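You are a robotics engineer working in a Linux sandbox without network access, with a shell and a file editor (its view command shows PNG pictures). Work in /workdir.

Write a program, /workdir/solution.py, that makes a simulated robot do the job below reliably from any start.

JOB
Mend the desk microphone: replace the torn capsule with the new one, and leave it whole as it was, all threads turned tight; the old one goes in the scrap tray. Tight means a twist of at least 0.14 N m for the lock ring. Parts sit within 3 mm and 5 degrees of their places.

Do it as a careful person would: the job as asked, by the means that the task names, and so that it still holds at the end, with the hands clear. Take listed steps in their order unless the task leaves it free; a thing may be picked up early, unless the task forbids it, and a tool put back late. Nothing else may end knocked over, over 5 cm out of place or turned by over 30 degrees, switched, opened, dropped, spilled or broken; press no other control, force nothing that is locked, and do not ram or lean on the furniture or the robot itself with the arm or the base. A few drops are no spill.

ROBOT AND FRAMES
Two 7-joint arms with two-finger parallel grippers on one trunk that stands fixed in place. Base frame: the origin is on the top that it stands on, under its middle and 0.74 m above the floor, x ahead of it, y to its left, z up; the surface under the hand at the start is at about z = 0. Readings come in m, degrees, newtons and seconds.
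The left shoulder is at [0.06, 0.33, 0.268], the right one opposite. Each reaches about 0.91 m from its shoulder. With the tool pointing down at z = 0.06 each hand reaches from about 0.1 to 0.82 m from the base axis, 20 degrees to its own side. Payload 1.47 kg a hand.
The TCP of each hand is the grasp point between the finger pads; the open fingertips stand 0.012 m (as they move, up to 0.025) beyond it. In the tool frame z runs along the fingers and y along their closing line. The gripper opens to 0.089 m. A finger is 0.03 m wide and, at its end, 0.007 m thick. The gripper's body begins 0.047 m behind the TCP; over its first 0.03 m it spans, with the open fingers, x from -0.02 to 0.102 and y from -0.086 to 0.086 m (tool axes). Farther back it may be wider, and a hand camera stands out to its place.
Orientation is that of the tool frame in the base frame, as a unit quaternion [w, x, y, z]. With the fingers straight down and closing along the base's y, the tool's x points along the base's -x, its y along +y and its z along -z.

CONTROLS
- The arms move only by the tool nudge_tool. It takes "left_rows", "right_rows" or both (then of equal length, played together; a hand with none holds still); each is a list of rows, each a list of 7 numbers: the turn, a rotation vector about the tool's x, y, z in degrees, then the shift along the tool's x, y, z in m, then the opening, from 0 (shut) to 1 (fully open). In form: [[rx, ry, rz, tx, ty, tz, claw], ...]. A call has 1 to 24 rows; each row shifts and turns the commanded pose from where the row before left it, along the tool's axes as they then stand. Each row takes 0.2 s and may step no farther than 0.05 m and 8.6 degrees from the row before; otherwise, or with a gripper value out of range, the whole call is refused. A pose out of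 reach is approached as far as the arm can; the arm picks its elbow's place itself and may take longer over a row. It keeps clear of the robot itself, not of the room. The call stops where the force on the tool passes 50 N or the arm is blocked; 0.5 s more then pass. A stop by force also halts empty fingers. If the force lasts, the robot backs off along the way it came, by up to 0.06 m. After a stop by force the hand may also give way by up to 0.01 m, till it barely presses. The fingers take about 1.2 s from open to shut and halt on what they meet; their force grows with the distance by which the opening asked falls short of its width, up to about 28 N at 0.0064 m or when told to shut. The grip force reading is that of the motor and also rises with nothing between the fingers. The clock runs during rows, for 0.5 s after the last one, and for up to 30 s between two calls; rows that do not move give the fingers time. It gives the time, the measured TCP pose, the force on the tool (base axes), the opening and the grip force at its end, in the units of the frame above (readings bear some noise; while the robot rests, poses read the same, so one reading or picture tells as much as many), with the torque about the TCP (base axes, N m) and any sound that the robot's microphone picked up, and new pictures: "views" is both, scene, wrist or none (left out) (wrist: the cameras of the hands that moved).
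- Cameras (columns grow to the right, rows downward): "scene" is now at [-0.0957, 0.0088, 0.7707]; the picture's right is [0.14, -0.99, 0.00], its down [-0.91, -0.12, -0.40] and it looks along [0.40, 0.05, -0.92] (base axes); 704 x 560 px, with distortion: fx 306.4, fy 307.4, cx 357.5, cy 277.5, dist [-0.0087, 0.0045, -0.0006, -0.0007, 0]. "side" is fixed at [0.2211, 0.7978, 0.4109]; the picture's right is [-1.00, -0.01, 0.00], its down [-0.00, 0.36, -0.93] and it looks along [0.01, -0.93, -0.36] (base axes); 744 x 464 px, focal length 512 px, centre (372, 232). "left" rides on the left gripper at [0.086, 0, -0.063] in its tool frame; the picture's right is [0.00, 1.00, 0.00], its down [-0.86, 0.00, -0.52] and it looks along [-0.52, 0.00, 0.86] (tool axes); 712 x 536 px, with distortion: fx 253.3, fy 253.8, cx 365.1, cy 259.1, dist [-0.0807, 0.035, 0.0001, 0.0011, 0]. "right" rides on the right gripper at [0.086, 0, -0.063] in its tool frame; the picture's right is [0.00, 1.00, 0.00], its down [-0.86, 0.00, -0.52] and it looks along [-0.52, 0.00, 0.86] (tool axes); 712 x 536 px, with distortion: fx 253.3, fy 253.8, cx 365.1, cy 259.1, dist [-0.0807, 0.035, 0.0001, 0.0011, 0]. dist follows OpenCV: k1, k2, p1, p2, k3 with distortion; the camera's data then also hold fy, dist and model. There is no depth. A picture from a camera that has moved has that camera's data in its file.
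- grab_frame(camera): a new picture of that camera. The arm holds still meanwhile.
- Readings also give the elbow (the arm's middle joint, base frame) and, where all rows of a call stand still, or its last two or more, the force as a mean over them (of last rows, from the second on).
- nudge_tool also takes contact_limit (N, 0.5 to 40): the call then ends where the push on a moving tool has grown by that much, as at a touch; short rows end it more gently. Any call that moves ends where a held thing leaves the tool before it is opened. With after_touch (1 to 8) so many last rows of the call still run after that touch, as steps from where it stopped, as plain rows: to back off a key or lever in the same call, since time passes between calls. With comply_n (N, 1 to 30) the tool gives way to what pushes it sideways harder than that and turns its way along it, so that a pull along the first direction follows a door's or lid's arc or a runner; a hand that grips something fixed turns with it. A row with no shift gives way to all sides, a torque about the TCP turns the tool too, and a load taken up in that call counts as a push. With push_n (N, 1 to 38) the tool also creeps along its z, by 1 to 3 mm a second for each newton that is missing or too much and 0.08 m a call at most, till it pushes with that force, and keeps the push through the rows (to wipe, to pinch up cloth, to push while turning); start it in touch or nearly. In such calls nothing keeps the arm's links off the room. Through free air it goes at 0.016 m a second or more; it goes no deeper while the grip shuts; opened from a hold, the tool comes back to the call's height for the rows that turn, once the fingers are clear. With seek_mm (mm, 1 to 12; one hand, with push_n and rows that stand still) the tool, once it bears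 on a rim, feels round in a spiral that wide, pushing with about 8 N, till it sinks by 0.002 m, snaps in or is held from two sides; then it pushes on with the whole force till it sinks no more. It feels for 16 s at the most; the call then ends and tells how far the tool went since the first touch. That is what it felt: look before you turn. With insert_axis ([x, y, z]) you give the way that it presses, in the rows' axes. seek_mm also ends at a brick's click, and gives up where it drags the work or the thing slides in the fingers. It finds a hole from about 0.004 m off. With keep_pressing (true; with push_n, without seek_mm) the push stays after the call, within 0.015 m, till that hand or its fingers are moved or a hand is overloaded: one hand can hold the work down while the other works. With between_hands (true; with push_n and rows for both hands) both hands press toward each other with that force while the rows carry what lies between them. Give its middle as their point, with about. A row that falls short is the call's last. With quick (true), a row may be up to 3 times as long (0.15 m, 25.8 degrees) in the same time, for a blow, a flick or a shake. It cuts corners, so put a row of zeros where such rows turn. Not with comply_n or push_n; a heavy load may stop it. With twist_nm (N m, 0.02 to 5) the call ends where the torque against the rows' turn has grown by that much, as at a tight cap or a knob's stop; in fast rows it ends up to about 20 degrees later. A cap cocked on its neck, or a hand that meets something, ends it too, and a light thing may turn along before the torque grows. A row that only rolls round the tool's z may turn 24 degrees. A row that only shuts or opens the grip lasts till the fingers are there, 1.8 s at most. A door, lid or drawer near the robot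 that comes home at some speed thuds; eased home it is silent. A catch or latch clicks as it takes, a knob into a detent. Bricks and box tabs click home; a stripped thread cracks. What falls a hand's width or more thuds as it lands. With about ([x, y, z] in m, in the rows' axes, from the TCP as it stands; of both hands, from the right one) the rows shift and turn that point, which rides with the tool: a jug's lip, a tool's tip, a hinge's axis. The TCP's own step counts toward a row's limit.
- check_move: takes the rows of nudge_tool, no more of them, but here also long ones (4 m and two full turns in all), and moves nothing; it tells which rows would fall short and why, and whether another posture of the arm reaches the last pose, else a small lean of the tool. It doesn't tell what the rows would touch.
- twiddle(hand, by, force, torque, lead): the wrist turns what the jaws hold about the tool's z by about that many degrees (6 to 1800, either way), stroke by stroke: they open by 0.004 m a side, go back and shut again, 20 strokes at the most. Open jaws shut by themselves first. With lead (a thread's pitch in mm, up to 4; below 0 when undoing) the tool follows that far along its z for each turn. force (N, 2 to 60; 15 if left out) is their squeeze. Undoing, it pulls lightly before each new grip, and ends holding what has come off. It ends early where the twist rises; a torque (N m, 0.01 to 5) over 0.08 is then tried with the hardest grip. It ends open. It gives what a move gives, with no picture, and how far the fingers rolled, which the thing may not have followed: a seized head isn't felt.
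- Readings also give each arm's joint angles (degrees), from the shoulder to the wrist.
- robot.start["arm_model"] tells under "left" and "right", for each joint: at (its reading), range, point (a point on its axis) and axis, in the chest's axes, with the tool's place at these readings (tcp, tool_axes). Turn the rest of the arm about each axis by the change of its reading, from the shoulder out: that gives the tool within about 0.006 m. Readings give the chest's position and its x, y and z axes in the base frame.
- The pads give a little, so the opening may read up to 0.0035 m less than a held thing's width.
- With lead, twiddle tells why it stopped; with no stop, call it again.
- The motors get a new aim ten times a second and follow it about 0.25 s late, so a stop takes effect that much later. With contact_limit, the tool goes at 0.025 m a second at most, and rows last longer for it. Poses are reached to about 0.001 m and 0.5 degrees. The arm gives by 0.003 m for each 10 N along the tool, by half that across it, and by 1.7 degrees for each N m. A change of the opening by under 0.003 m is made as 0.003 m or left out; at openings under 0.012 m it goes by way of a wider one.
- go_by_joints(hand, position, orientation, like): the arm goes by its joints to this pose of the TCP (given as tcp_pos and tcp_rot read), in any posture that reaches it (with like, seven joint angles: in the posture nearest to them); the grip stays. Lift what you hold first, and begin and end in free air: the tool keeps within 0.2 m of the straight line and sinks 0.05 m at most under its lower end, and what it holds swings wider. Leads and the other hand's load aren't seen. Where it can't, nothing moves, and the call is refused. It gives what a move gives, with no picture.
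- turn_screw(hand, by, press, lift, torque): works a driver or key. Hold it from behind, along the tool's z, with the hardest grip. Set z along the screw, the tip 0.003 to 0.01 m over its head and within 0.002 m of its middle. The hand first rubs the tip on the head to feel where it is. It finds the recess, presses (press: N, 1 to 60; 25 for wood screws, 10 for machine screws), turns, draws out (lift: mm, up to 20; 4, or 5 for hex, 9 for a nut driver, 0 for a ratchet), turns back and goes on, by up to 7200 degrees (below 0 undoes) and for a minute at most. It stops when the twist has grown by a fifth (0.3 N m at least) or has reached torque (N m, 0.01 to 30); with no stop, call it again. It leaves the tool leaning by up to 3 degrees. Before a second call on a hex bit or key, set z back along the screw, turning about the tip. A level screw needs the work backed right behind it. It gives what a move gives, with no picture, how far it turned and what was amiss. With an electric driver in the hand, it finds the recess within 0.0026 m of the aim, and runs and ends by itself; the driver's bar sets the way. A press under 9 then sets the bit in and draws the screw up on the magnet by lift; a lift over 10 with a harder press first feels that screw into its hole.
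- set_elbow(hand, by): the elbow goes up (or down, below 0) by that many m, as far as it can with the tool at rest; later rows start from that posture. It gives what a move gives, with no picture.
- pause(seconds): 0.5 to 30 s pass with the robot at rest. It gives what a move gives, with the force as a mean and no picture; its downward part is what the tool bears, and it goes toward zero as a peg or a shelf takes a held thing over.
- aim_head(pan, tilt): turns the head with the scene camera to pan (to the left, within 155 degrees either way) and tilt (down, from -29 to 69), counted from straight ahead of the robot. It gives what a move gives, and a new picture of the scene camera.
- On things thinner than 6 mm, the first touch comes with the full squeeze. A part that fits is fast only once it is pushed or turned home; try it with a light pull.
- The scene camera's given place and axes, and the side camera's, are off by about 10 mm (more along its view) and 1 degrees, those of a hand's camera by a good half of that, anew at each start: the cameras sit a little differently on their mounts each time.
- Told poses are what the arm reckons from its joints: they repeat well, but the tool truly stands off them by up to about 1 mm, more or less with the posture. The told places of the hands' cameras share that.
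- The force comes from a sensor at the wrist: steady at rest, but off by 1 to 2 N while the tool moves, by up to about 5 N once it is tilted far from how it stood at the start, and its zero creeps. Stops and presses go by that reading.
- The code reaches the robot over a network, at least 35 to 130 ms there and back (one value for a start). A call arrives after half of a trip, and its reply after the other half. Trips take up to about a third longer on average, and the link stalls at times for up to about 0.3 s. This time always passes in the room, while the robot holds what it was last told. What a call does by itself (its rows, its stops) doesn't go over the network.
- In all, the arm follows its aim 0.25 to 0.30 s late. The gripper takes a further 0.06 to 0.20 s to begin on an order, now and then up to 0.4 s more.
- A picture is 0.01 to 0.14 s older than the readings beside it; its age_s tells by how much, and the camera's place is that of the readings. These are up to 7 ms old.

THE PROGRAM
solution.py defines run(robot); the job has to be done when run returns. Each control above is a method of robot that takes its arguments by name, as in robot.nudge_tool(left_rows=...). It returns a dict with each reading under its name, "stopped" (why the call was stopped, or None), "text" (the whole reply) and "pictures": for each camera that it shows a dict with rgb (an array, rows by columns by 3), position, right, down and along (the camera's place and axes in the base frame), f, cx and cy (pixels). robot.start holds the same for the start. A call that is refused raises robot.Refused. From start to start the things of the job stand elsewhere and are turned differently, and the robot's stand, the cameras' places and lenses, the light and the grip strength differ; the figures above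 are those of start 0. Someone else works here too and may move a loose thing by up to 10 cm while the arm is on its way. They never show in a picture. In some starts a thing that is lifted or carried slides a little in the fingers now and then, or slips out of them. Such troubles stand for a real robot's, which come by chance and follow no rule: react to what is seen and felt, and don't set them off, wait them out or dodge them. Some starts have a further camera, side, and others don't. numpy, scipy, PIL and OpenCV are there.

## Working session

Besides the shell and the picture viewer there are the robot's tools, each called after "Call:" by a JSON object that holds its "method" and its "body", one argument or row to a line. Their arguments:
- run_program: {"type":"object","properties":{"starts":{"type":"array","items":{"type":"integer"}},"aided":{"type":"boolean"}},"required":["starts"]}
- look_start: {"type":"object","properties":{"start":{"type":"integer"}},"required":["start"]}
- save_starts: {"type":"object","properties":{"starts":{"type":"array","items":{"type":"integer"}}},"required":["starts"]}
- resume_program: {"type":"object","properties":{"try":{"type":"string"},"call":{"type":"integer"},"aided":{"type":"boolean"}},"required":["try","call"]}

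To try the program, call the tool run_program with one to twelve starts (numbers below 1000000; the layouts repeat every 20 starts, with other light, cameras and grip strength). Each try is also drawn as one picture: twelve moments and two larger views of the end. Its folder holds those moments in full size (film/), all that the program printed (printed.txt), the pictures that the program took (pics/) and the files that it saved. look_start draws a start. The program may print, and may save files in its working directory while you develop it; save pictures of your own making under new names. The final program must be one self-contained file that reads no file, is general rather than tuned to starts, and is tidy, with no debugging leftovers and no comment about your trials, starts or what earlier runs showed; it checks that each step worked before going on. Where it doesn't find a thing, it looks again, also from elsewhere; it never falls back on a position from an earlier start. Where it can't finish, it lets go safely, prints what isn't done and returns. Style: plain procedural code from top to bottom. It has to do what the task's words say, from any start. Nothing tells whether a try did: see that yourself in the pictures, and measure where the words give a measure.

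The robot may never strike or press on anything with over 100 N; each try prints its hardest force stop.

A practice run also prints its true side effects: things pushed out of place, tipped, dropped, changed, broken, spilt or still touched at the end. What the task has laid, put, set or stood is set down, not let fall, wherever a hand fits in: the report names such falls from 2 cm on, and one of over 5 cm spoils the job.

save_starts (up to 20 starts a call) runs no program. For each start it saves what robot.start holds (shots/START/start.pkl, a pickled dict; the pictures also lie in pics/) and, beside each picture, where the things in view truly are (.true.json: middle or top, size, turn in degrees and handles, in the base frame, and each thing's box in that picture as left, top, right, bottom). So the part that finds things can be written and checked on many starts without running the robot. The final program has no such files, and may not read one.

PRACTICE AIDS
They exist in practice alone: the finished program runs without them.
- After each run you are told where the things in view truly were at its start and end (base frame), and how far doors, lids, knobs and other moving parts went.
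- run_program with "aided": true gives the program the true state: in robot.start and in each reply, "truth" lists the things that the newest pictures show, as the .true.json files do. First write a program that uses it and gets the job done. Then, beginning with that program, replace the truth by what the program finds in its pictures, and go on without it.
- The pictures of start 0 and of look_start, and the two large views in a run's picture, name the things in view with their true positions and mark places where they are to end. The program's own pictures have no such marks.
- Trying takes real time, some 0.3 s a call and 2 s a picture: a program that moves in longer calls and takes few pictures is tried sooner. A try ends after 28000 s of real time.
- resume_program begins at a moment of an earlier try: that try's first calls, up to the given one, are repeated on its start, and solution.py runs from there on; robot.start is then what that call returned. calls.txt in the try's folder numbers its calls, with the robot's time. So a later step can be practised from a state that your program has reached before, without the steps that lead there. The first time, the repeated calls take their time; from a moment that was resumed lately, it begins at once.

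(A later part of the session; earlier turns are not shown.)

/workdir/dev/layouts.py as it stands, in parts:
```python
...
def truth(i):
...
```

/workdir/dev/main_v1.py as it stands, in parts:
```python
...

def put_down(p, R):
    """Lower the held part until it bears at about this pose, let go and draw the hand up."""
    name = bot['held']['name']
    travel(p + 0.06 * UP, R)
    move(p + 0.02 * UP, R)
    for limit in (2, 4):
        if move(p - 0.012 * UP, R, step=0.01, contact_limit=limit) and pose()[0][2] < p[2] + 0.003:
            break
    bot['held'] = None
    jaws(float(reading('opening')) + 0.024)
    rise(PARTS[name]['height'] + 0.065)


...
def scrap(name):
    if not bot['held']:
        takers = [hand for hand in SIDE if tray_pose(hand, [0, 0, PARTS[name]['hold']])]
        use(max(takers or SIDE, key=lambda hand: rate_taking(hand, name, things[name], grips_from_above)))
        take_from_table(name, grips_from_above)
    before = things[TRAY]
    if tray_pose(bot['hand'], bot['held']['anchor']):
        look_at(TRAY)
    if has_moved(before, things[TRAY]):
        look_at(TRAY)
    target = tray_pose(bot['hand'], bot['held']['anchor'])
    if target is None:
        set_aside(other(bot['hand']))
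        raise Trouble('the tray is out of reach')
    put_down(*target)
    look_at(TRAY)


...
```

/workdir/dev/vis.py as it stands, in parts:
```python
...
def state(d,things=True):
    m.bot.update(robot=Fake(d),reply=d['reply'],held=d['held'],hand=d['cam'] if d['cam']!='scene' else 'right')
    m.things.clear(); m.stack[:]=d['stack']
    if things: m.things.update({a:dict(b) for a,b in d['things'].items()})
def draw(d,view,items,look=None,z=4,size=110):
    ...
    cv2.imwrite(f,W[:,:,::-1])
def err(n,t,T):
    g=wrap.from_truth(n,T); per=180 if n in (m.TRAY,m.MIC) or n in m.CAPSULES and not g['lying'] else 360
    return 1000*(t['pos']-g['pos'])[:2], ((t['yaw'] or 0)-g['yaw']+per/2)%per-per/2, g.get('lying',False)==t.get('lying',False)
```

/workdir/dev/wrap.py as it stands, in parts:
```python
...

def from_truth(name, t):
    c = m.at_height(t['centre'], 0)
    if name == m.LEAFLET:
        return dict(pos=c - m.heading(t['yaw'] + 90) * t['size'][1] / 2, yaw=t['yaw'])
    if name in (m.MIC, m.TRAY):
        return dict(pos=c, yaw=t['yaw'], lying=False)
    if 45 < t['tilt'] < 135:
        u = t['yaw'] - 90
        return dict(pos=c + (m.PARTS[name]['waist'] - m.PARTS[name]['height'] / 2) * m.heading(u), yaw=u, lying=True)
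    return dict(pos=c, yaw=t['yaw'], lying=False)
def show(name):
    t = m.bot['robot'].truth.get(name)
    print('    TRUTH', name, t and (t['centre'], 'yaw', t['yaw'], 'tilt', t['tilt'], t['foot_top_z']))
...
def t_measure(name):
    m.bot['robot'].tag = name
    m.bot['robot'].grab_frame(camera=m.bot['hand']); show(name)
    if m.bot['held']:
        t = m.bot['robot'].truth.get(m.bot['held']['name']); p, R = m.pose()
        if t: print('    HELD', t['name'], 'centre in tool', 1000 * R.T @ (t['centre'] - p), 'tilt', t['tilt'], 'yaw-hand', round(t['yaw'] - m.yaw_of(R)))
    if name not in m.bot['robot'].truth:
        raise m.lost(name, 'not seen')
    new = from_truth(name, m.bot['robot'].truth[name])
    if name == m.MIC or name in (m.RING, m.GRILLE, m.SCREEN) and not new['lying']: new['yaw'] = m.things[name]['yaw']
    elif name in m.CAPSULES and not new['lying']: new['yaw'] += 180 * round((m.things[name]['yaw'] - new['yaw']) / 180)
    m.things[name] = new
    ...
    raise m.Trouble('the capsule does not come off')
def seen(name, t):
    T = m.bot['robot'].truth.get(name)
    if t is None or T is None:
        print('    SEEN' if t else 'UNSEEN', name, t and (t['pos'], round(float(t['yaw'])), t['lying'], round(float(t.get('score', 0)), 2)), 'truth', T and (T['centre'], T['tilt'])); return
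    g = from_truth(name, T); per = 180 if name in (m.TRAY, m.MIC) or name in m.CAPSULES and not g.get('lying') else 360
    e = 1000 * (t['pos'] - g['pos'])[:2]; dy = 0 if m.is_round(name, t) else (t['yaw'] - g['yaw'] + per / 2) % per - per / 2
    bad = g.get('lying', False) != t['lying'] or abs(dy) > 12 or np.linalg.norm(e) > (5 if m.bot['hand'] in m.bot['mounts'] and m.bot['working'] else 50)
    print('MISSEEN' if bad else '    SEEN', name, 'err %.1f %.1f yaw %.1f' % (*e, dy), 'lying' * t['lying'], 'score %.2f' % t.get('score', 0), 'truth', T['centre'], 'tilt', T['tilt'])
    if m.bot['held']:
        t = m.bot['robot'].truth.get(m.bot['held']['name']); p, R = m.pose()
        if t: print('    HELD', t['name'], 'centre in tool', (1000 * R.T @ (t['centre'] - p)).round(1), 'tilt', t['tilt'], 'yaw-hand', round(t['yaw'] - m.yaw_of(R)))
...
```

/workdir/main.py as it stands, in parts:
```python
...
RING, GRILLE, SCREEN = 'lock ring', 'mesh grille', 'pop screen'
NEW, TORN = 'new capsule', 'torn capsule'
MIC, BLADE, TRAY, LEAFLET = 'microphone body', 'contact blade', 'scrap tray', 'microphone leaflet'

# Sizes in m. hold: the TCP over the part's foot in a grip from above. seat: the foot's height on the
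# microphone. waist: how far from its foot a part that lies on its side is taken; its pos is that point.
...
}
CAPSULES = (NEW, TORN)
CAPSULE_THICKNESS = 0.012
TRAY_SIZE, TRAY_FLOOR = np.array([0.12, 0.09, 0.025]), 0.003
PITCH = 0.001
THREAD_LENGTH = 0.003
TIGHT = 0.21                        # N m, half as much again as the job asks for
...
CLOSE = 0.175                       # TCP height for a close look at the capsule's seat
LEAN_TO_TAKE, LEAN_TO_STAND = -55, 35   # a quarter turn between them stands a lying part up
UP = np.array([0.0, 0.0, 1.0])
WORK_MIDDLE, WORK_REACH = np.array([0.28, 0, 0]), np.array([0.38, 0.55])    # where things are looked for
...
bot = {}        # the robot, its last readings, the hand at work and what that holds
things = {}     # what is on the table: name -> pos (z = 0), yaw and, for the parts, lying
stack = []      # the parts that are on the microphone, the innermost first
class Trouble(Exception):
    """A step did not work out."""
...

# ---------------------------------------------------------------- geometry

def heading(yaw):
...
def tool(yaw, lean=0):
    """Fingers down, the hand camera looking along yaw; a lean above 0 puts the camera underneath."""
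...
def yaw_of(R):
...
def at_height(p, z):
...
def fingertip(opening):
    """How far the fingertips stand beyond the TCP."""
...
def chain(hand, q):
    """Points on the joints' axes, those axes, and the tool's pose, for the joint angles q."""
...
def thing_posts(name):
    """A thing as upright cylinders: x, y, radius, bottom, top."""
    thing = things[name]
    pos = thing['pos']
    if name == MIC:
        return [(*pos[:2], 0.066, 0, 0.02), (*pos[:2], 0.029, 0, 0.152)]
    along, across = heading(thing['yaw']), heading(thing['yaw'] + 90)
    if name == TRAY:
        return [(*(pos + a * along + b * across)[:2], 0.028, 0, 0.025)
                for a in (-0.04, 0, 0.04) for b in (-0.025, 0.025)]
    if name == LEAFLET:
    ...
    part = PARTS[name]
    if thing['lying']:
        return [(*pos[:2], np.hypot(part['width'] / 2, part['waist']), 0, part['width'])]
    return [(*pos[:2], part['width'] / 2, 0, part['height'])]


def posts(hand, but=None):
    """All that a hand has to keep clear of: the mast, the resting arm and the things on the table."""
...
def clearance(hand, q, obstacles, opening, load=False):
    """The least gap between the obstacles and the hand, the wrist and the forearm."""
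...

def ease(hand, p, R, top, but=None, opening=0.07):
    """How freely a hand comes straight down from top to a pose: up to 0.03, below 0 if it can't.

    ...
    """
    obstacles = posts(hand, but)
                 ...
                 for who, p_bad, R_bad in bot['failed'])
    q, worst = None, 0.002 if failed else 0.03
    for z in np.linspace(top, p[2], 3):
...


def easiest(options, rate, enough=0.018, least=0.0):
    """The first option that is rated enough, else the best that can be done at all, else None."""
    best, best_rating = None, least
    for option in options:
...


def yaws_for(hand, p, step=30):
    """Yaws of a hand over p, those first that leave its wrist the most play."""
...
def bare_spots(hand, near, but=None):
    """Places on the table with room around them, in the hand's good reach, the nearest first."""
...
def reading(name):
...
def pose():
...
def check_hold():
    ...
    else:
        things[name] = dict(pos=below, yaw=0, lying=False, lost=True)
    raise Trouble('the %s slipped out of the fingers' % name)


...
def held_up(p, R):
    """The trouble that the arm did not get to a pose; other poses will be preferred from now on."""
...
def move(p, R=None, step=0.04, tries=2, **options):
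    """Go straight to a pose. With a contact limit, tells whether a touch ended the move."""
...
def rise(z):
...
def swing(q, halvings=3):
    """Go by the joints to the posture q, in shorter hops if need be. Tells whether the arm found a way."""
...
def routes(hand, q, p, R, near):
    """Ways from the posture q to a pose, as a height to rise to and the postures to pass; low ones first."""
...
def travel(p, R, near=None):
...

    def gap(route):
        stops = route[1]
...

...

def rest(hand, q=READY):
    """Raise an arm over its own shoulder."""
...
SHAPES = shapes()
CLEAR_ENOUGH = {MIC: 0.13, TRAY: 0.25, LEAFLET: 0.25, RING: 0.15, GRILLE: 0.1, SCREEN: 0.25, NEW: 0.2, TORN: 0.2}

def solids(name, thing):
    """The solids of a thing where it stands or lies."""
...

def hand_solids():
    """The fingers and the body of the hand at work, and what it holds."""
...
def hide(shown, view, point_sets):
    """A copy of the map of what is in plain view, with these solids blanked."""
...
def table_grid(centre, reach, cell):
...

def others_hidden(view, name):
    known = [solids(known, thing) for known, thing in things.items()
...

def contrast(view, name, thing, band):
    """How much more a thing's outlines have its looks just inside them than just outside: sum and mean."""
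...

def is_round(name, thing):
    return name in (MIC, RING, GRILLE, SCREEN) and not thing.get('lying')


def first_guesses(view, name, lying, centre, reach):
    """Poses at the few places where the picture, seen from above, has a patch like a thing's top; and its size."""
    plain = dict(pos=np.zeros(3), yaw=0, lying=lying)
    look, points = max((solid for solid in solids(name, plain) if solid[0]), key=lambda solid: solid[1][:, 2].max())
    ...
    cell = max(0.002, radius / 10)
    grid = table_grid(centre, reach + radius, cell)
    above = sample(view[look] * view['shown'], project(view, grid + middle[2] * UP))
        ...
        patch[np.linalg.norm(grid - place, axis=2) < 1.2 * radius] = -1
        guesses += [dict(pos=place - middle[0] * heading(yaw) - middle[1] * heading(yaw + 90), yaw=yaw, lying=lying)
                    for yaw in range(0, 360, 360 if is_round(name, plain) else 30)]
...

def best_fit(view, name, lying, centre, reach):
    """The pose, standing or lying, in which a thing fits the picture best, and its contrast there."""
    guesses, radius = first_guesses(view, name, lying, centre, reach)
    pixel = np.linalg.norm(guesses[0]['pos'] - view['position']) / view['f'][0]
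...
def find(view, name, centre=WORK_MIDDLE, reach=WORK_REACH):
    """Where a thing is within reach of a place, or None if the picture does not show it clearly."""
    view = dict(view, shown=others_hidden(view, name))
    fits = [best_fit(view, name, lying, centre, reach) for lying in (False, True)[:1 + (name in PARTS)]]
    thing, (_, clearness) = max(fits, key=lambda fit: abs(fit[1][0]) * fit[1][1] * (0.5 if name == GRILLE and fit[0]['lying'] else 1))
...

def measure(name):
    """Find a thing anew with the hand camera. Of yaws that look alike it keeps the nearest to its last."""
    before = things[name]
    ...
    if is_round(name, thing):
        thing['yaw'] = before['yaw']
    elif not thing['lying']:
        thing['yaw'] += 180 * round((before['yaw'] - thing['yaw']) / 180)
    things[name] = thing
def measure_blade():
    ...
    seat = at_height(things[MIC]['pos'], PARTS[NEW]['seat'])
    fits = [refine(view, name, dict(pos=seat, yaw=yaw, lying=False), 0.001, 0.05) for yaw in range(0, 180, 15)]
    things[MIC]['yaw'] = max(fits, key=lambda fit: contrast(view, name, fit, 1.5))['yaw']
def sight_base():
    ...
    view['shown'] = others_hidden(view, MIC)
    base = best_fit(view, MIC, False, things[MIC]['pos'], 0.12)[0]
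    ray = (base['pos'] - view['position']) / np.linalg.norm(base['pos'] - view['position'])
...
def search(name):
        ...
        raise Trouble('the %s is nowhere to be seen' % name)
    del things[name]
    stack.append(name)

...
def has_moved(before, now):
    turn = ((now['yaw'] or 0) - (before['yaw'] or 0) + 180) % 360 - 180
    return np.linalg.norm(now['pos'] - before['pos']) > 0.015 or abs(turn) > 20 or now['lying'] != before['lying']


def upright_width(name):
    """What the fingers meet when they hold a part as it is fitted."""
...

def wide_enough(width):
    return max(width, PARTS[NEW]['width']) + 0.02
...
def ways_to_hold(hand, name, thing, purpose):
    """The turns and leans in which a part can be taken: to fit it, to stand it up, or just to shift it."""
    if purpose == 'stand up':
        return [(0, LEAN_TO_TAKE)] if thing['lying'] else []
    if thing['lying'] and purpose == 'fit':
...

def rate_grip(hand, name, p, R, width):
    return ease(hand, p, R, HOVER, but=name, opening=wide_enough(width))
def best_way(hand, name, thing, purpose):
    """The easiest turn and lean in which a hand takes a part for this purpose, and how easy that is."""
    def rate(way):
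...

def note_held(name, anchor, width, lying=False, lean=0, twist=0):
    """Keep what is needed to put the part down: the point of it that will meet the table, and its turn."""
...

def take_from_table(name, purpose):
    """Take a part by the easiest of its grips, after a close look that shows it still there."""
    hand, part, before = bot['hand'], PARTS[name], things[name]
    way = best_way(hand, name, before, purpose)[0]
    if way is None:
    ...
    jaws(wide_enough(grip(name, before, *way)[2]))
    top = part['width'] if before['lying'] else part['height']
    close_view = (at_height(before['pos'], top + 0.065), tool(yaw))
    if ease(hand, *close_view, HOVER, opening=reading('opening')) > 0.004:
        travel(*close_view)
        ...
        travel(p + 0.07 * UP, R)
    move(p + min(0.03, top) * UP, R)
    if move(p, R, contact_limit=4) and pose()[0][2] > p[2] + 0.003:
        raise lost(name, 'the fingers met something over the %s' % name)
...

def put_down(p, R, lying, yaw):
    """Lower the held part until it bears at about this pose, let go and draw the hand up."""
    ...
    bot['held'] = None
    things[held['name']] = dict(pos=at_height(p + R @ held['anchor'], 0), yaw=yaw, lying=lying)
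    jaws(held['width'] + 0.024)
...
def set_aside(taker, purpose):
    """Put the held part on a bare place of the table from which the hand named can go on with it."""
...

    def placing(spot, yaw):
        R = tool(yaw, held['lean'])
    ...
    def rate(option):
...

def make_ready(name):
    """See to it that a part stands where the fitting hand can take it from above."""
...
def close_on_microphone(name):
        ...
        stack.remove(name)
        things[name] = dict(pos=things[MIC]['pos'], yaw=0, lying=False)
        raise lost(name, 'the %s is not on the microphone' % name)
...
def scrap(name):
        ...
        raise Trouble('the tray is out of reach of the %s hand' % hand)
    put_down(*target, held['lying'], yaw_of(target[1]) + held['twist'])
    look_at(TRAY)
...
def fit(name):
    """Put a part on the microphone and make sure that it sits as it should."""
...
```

View /workdir/my/a.png

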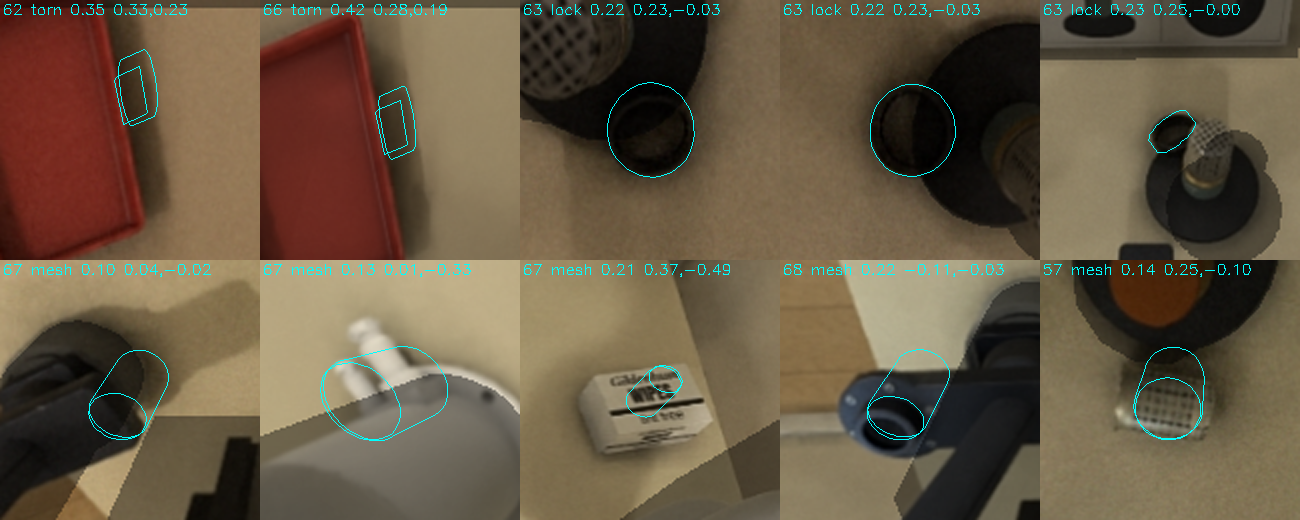

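```bash
cd /workdir && cp main.py dev/main_v3.py && grep -n "lying" main.py | wc -l && python3 - <<'E'
s=open('main.py').read()
def rep(a,b,n=1):
    global s
    assert s.count(a)==n,(s.count(a),a)
    s=s.replace(a,b)
def between(a,b,new):
    global s
    i=s.index(a); j=s.index(b,i); s=s[:i]+new+s[j:]
between("# Sizes in m.","CAPSULES = (NEW",'''# How a part rests: how far its axis is tipped toward its yaw, and how far it is spun about that axis.
STANDING, LYING, ON_EDGE, UPSIDE_DOWN = (0, 0), (90, 90), (80, 0), (180, 0)

# Sizes in m. hold: the TCP over the part's foot in a grip from above. seat: the foot's height on the
# microphone. waist: how far from its foot a tipped part is taken; its pos lies under that point.
# layer: how many parts go onto the microphone before it. rests: those that a picture tells apart.
CAPSULE = dict(width=0.028, height=0.038, hold=0.037, seat=0.098, waist=0.024, layer=0,
               rests=(STANDING, LYING, ON_EDGE))
PARTS = {
    RING: dict(width=0.057, height=0.016, hold=0.030, seat=0.077, waist=0.008, layer=3, rests=(STANDING,)),
    GRILLE: dict(width=0.044, height=0.066, hold=0.044, seat=0.086, waist=0.033, layer=2, rests=(STANDING, LYING)),
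    SCREEN: dict(width=0.037, height=0.050, hold=0.036, seat=0.092, waist=0.025, layer=1, rests=(STANDING, LYING)),
    NEW: CAPSULE,
    TORN: CAPSULE,
}
''')
rep("PITCH = 0.001\n","BASE_TOP = 0.015                    # of the microphone's domed base, half way out\nPITCH = 0.001\n")
rep("LEAN_TO_TAKE, LEAN_TO_STAND = -55, 35   # a quarter turn between them stands a lying part up\n","LEAN_TO_STAND_UP = -55              # a part taken at this lean can be given a quarter turn\n")
rep("name -> pos (z = 0), yaw and, for the parts, lying","name -> pos (on what bears it), yaw, rest")
rep("(*pos[:2], 0.066, 0, 0.02)","(*pos[:2], 0.066, 0, 0.012)")
rep('''    if thing['lying']:
        return [(*pos[:2], np.hypot(part['width'] / 2, part['waist']), 0, part['width'])]
    return [(*pos[:2], part['width'] / 2, 0, part['height'])]
''','''    radius = np.hypot(part['width'] / 2, part['waist'] * is_tipped(thing))
    return [(*pos[:2], radius, 0, top_of(name, thing))]
''')
rep('''# ---------------------------------------------------------------- geometry
''','''def thing_at(pos, yaw=0, rest=STANDING):
    return dict(pos=pos, yaw=yaw, rest=rest)


def is_tipped(thing):
    return thing['rest'] in (LYING, ON_EDGE)


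def is_round(name, thing):
    return name in (MIC, RING, GRILLE, SCREEN) and not is_tipped(thing)


def top_of(name, thing):
    return thing['pos'][2] + PARTS[name]['width' if is_tipped(thing) else 'height']


def upright_width(name):
    """What the fingers meet when they hold a part as it is fitted."""
    return CAPSULE_THICKNESS if name in CAPSULES else PARTS[name]['width']


# ---------------------------------------------------------------- geometry
''')
between("def is_round(name, thing):\n    return name in (MIC, RING, GRILLE, SCREEN) and not thing.get","def first_guesses","")
i=s.rindex("def upright_width"); s=s[:i]+s[s.index("def wide_enough"):]
rep("things[name] = dict(pos=below, yaw=0, lying=False, lost=True)","things[name] = dict(thing_at(below), lost=True)")
between("def solids(name, thing):","def hand_solids",'''def frame(name, thing):
    """How a thing is turned as it rests, and where its foot is."""
    turn = Rotation.from_euler('ZYZ', [thing['yaw'] or 0, *thing['rest']], degrees=True).as_matrix()
    if thing['rest'] == STANDING:
        return turn, thing['pos']
    lowest = min((points @ turn[2]).min() for _, points in SHAPES[name])
    return turn, thing['pos'] - at_height(turn[:, 2] * PARTS[name]['waist'], lowest)


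def solids(name, thing):
    turn, foot = frame(name, thing)
    return [(look, points @ turn.T + foot) for look, points in SHAPES[name]]


''')
between("def others_hidden","def contrast",'''def others_hidden(view, name, floor=0):
    """What is in plain view once the other known things are blanked, as far as they rise over this height."""
    known = [solids(known, thing) for known, thing in things.items()
             if known != name and not thing.get('lost') and (name, known) != (TORN, TRAY)]
    return hide(view['shown'], view, [points for parts in known for _, points in parts if points[:, 2].max() > floor])


''')
rep("def first_guesses(view, name, lying, centre, reach):","def first_guesses(view, name, rest, centre, reach):")
rep("plain = dict(pos=np.zeros(3), yaw=0, lying=lying)","plain = thing_at(np.zeros(3), 0, rest)")
rep("grid = table_grid(centre, reach + radius, cell)","grid = table_grid(centre, reach + radius, cell) + centre[2] * UP")
rep("[dict(pos=place - middle[0] * heading(yaw) - middle[1] * heading(yaw + 90), yaw=yaw, lying=lying)","[thing_at(place - middle[0] * heading(yaw) - middle[1] * heading(yaw + 90), yaw, rest)")
rep('''def best_fit(view, name, lying, centre, reach):
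    """The pose, standing or lying, in which a thing fits the picture best, and its contrast there."""
    guesses, radius = first_guesses(view, name, lying, centre, reach)''','''def best_fit(view, name, rest, centre, reach):
    """The pose in which a thing that rests so fits the picture best, and its contrast there."""
    guesses, radius = first_guesses(view, name, rest, centre, reach)''')
between("    view = dict(view, shown=others_hidden(view, name))\n    fits","def measure(name)",'''    view = dict(view, shown=others_hidden(view, name, centre[2]))
    fits = [best_fit(view, name, rest, centre, reach) for rest in PARTS.get(name, {}).get('rests', [STANDING])]
    thing, (_, clearness) = max(fits, key=lambda fit: abs(fit[1][0]) * fit[1][1])
    return dict(thing, score=clearness) if clearness > CLEAR_ENOUGH[name] else None


''')
rep('''        thing['yaw'] = before['yaw']
    elif not thing['lying']:
''','''        thing.update(yaw=before['yaw'], rest=STANDING if is_tipped(before) else before['rest'])
    elif thing['rest'] == STANDING or name not in CAPSULES:
''')
rep('''Of yaws that look alike it keeps the nearest to its last."""''','''Of poses that look alike it keeps the nearest to its last."""''')
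rep("dict(pos=seat, yaw=yaw, lying=False)","thing_at(seat, yaw)")
rep("best_fit(view, MIC, False,","best_fit(view, MIC, STANDING,")
rep("or now['lying'] != before['lying']","or now['rest'] != before['rest']")
between("    if thing['lying']:\n        width = part['height'] if crosswise","def rate_grip",'''    if thing['rest'] == LYING:
        width = part['height'] if crosswise else part['width']
        low = 0.0015 if lean else max(0.002, part['width'] / 2 - 0.014)
        pos = pos + crosswise * (part['height'] / 2 - part['waist']) * heading(thing['yaw'])
    else:
        width = part['width'] if crosswise else upright_width(name)
        low = 0.003 if is_tipped(thing) else part['hold'] - fingertip(width)
    R = tool(thing['yaw'] + turn, lean)
    return pos + low * UP - R @ [0.015 * np.sign(lean), 0, fingertip(width)], R, width


def ways_to_hold(hand, name, thing, purpose):
    """The turns and leans in which a part can be taken: to fit it, to stand it up, or just to shift it."""
    if purpose == ('stand up' if thing['rest'] == STANDING else 'fit'):
        return []
    leans, sides = {'fit': ((0,), (0, 180)), 'stand up': ((LEAN_TO_STAND_UP,), (0,)),
                    'shift': ((0, -25, 25), (0, 180) if thing['rest'] == ON_EDGE else (0, 180, 90, 270))}[purpose]
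    turns = [yaw - thing['yaw'] for yaw in yaws_for(hand, thing['pos'])]
    if not is_round(name, thing):
        turns = sorted(sides, key=lambda turn: turn % 180 - np.cos(np.radians(turn - turns[0])))
    return [(turn, lean) for lean in leans for turn in turns]


''')
between("def note_held","def take_from_table",'''def note_held(name, foot, width, rest=STANDING, lean=0, twist=0):
    """Keep how the part is to be put down: its rest, the hand's lean, its turn to the hand, the point under it."""
    p, R = pose()
    anchor = R.T @ (foot - p) - tool(0, lean).T @ frame(name, thing_at(np.zeros(3), twist, rest))[1]
    bot['held'] = dict(name=name, anchor=anchor, width=width, rest=rest, lean=lean, twist=twist)


''')
rep("hand, part, before = bot['hand'], PARTS[name], things[name]\n    way","hand, before = bot['hand'], things[name]\n    way")
rep("""    top = part['width'] if before['lying'] else part['height']
    close_view = (at_height(before['pos'], top + 0.065), tool(yaw))
""","""    close_view = (at_height(before['pos'], top_of(name, before) + 0.065), tool(yaw))
""")
rep("move(p + min(0.03, top) * UP, R)\n    if move(p, R, contact_limit=4) and pose()[0][2] > p[2] + 0.003:","move(p + min(0.03, top_of(name, thing)) * UP, R)\n    if move(p, R, contact_limit=4) and pose()[0][2] > p[2] + 0.005:")
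between("    if purpose == 'stand up':\n        foot","    del things[name]\n    move(p",'''    foot, (tip, spin) = frame(name, thing)[1], thing['rest']
    if purpose == 'stand up':
        note_held(name, foot, width, LYING if tip > 90 else STANDING, lean + min(tip, 90), spin)
    else:
        note_held(name, foot, width, thing['rest'], lean, -way[0])
''')
rep("def put_down(p, R, lying, yaw):","def put_down(p, R):")
rep("things[held['name']] = dict(pos=at_height(p + R @ held['anchor'], 0), yaw=yaw, lying=lying)","things[held['name']] = as_put_down(held, p, R)")
rep('''def put_down(p, R):''','''def as_put_down(held, p, R):
    return thing_at(at_height(p + R @ held['anchor'], 0), yaw_of(R) + held['twist'], held['rest'])


def put_down(p, R):''')
between("    def placing(spot, yaw):","def make_ready",'''    def rate(target):
        rating = rate_grip(hand, held['name'], *target, held['width'])
        if rating < 0.004:
            return -1
        return min(rating, best_way(taker, held['name'], as_put_down(held, *target), purpose)[1])

    turned = ((spot, tool(yaw, held['lean'])) for spot in bare_spots(hand, at_height(pose()[0], 0))[:80]
              for yaw in yaws_for(hand, spot, 50)[:5])
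    target = easiest(((spot - R @ held['anchor'], R) for spot, R in turned), rate)
    if target is None:
        raise Trouble('no room for the %s' % held['name'])
    put_down(*target)


def set_aside_for_fitting():
    if bot['held']['rest'] == STANDING:
        set_aside(bot['fitter'], 'fit')
    else:
        set_aside(bot['hand'], 'stand up')


''')
rep("things[name] = dict(pos=things[MIC]['pos'], yaw=0, lying=False)","things[name] = thing_at(things[MIC]['pos'])")
rep("put_down(*target, held['lying'], yaw_of(target[1]) + held['twist'])","put_down(*target)")
# route memory
between('''def ease(hand''','''    q, worst = None''','''def has_failed(hand, p, R, within=0.02):
    """Whether a hand was held up before on its way to about this pose, within so much of its height."""
    return any(who == hand and (np.abs(p - p_bad) < [0.04, 0.04, within]).all() and np.trace(R.T @ R_bad) > 2.5
               for who, p_bad, R_bad in bot['failed'])


def ease(hand, p, R, top, but=None, opening=0.07):
    """How freely a hand comes straight down from top to a pose: up to 0.03, below 0 if it can't."""
    obstacles = posts(hand, but)
    low, high = bot['arms'][hand]['range'].T
''')
rep("q, worst = None, 0.002 if failed else 0.03","q, worst = None, 0.002 if has_failed(hand, p, R, 0.1) else 0.03")
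between("    def gap(route):","def rest(hand",'''    def rate(route):
        stops = route[1]
        gap = min(clearance(hand, a + (b - a) * part, obstacles, opening, bot['held'])
                  for a, b in zip(stops, stops[1:]) for part in np.linspace(0, 1, 13))
        failures = sum(has_failed(hand, *chain(hand, stop)[2:]) for stop in stops)
        return (gap - least) / 10 ** failures

    q = reading('joint angles')
    least = min(0, clearance(hand, q, obstacles, opening, bot['held'])) - 0.004
    route = easiest(routes(hand, q, p, R, near), rate, enough=0.014 - least)
    if route is None:
        raise held_up(p, R)
    rise(route[0])
    for stop in route[1][1:]:
        if not swing(stop):
            raise held_up(*chain(hand, stop)[2:])
    if route[0] > p[2]:
        move(p, R)


''')
rep("def easiest(options, rate, enough=0.018, least=0.0):","def easiest(options, rate, enough=0.018):")
rep("best, best_rating = None, least","best, best_rating = None, 0")
# rest() clashes with the word for a part's rest
import re
s=re.sub(r"(?<![\w'])rest\((hand|other|bot)",r"raise_arm(\1",s)
open('main.py','w').write(s)

s=open('dev/wrap.py').read()
between("def from_truth","def show",'''def from_truth(name, t):
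    c = m.at_height(t['centre'], 0)
    if name == m.LEAFLET:
        return m.thing_at(c - m.heading(t['yaw'] + 90) * t['size'][1] / 2, t['yaw'])
    if name in (m.MIC, m.TRAY):
        return m.thing_at(c, t['yaw'])
    if 45 < t['tilt'] < 135:
        edge = name in m.CAPSULES and (t['rest'] == m.ON_EDGE if 'rest' in t else abs(t['tilt'] - 80) < 2.5 and t['centre'][2] > .011)
        u = t.get('u', t['yaw'] - 90 * (not edge))
        return m.thing_at(c + (m.PARTS[name]['waist'] - m.PARTS[name]['height'] / 2) * m.heading(u), u, m.ON_EDGE if edge else m.LYING)
    return m.thing_at(c, t['yaw'], m.UPSIDE_DOWN if t['tilt'] > 90 else m.STANDING)
''')
between("def seen(name, t):","    if m.bot['held']:\n        t = m.bot['robot'].truth.get(m.bot['held']['name']); p, R = m.pose()\n        if t: print('    HELD', t['name'], 'centre in tool', (1000",'''WORD = {m.STANDING: '', m.LYING: 'lying', m.ON_EDGE: 'on edge', m.UPSIDE_DOWN: 'upside down'}
def error(name, t, T):
    """centre error in mm, yaw error, same rest"""
    g = from_truth(name, T); c = t['pos']
    if name in m.PARTS: R, foot = m.frame(name, t); c = foot + R[:, 2] * m.PARTS[name]['height'] / 2
    dy = 0 if m.is_round(name, t) else (t['yaw'] - g['yaw'] + 90) % 180 - 90
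    return 1000 * (c - T['centre'])[:2], dy, g['rest'] == t['rest'] or not m.is_tipped(g) and not m.is_tipped(t)
def seen(name, t):
    T = m.bot['robot'].truth.get(name)
    if t is None or T is None or name == m.LEAFLET:
        print('    SEEN' if t else 'UNSEEN', name, t and (t['pos'], round(float(t['yaw'])), WORD[t['rest']], round(float(t.get('score', 0)), 2)), 'truth', T and (T['centre'], T['tilt'])); return
    e, dy, same = error(name, t, T)
    bad = not same or abs(dy) > 12 or np.linalg.norm(e) > (5 if m.bot['hand'] in m.bot['mounts'] and m.bot['working'] else 50)
    print('MISSEEN' if bad else '    SEEN', name, 'err %.1f %.1f yaw %.1f' % (*e, dy), WORD[t['rest']], 'score %.2f' % t.get('score', 0), 'truth', T['centre'], 'tilt', T['tilt'])
''')
s=s.replace("not new['lying']","not m.is_tipped(new)").replace("m.rest(","m.raise_arm(")
open('dev/wrap.py','w').write(s)
s=open('dev/vis.py').read()
rep("    if things: m.things.update({a:dict(b) for a,b in d['things'].items()})","    if things: m.things.update({a:{'rest':m.LYING if b.get('lying') else m.STANDING,**b} for a,b in d['things'].items()})")
s=s[:s.index("def err(")]
open('dev/vis.py','w').write(s)
E
grep -n "lying\|rest(" main.py; python3 dev/mock.py 3 8 6 12
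```

```text
32
3 The microphone is mended.
END calls 265 clock 382 cpu 6
8 The microphone is mended.
END calls 339 clock 463 cpu 6
6 The microphone is mended.
END calls 264 clock 382 cpu 6
12 The microphone is mended.
END calls 412 clock 532 cpu 5
```

```bash
cd /workdir && wc -l main.py dev/*.py && cat solution.py
```

```text
  1337 main.py
    94 dev/base.py
     9 dev/brief.py
    11 dev/data.py
    30 dev/kin.py
    42 dev/layouts.py
   809 dev/main_v1.py
  1264 dev/main_v2.py
  1309 dev/main_v3.py
    78 dev/mock.py
    15 dev/mont.py
     2 dev/sol_dev.py
     7 dev/tab.py
    31 dev/vis.py
   167 dev/wrap.py
  5205 total
import sys; sys.path.insert(0,'/workdir/dev'); import wrap
wrap.watch(); wrap.LINES = 4; wrap.m.pull_capsule = wrap.pull_capsule; run = wrap.run
```

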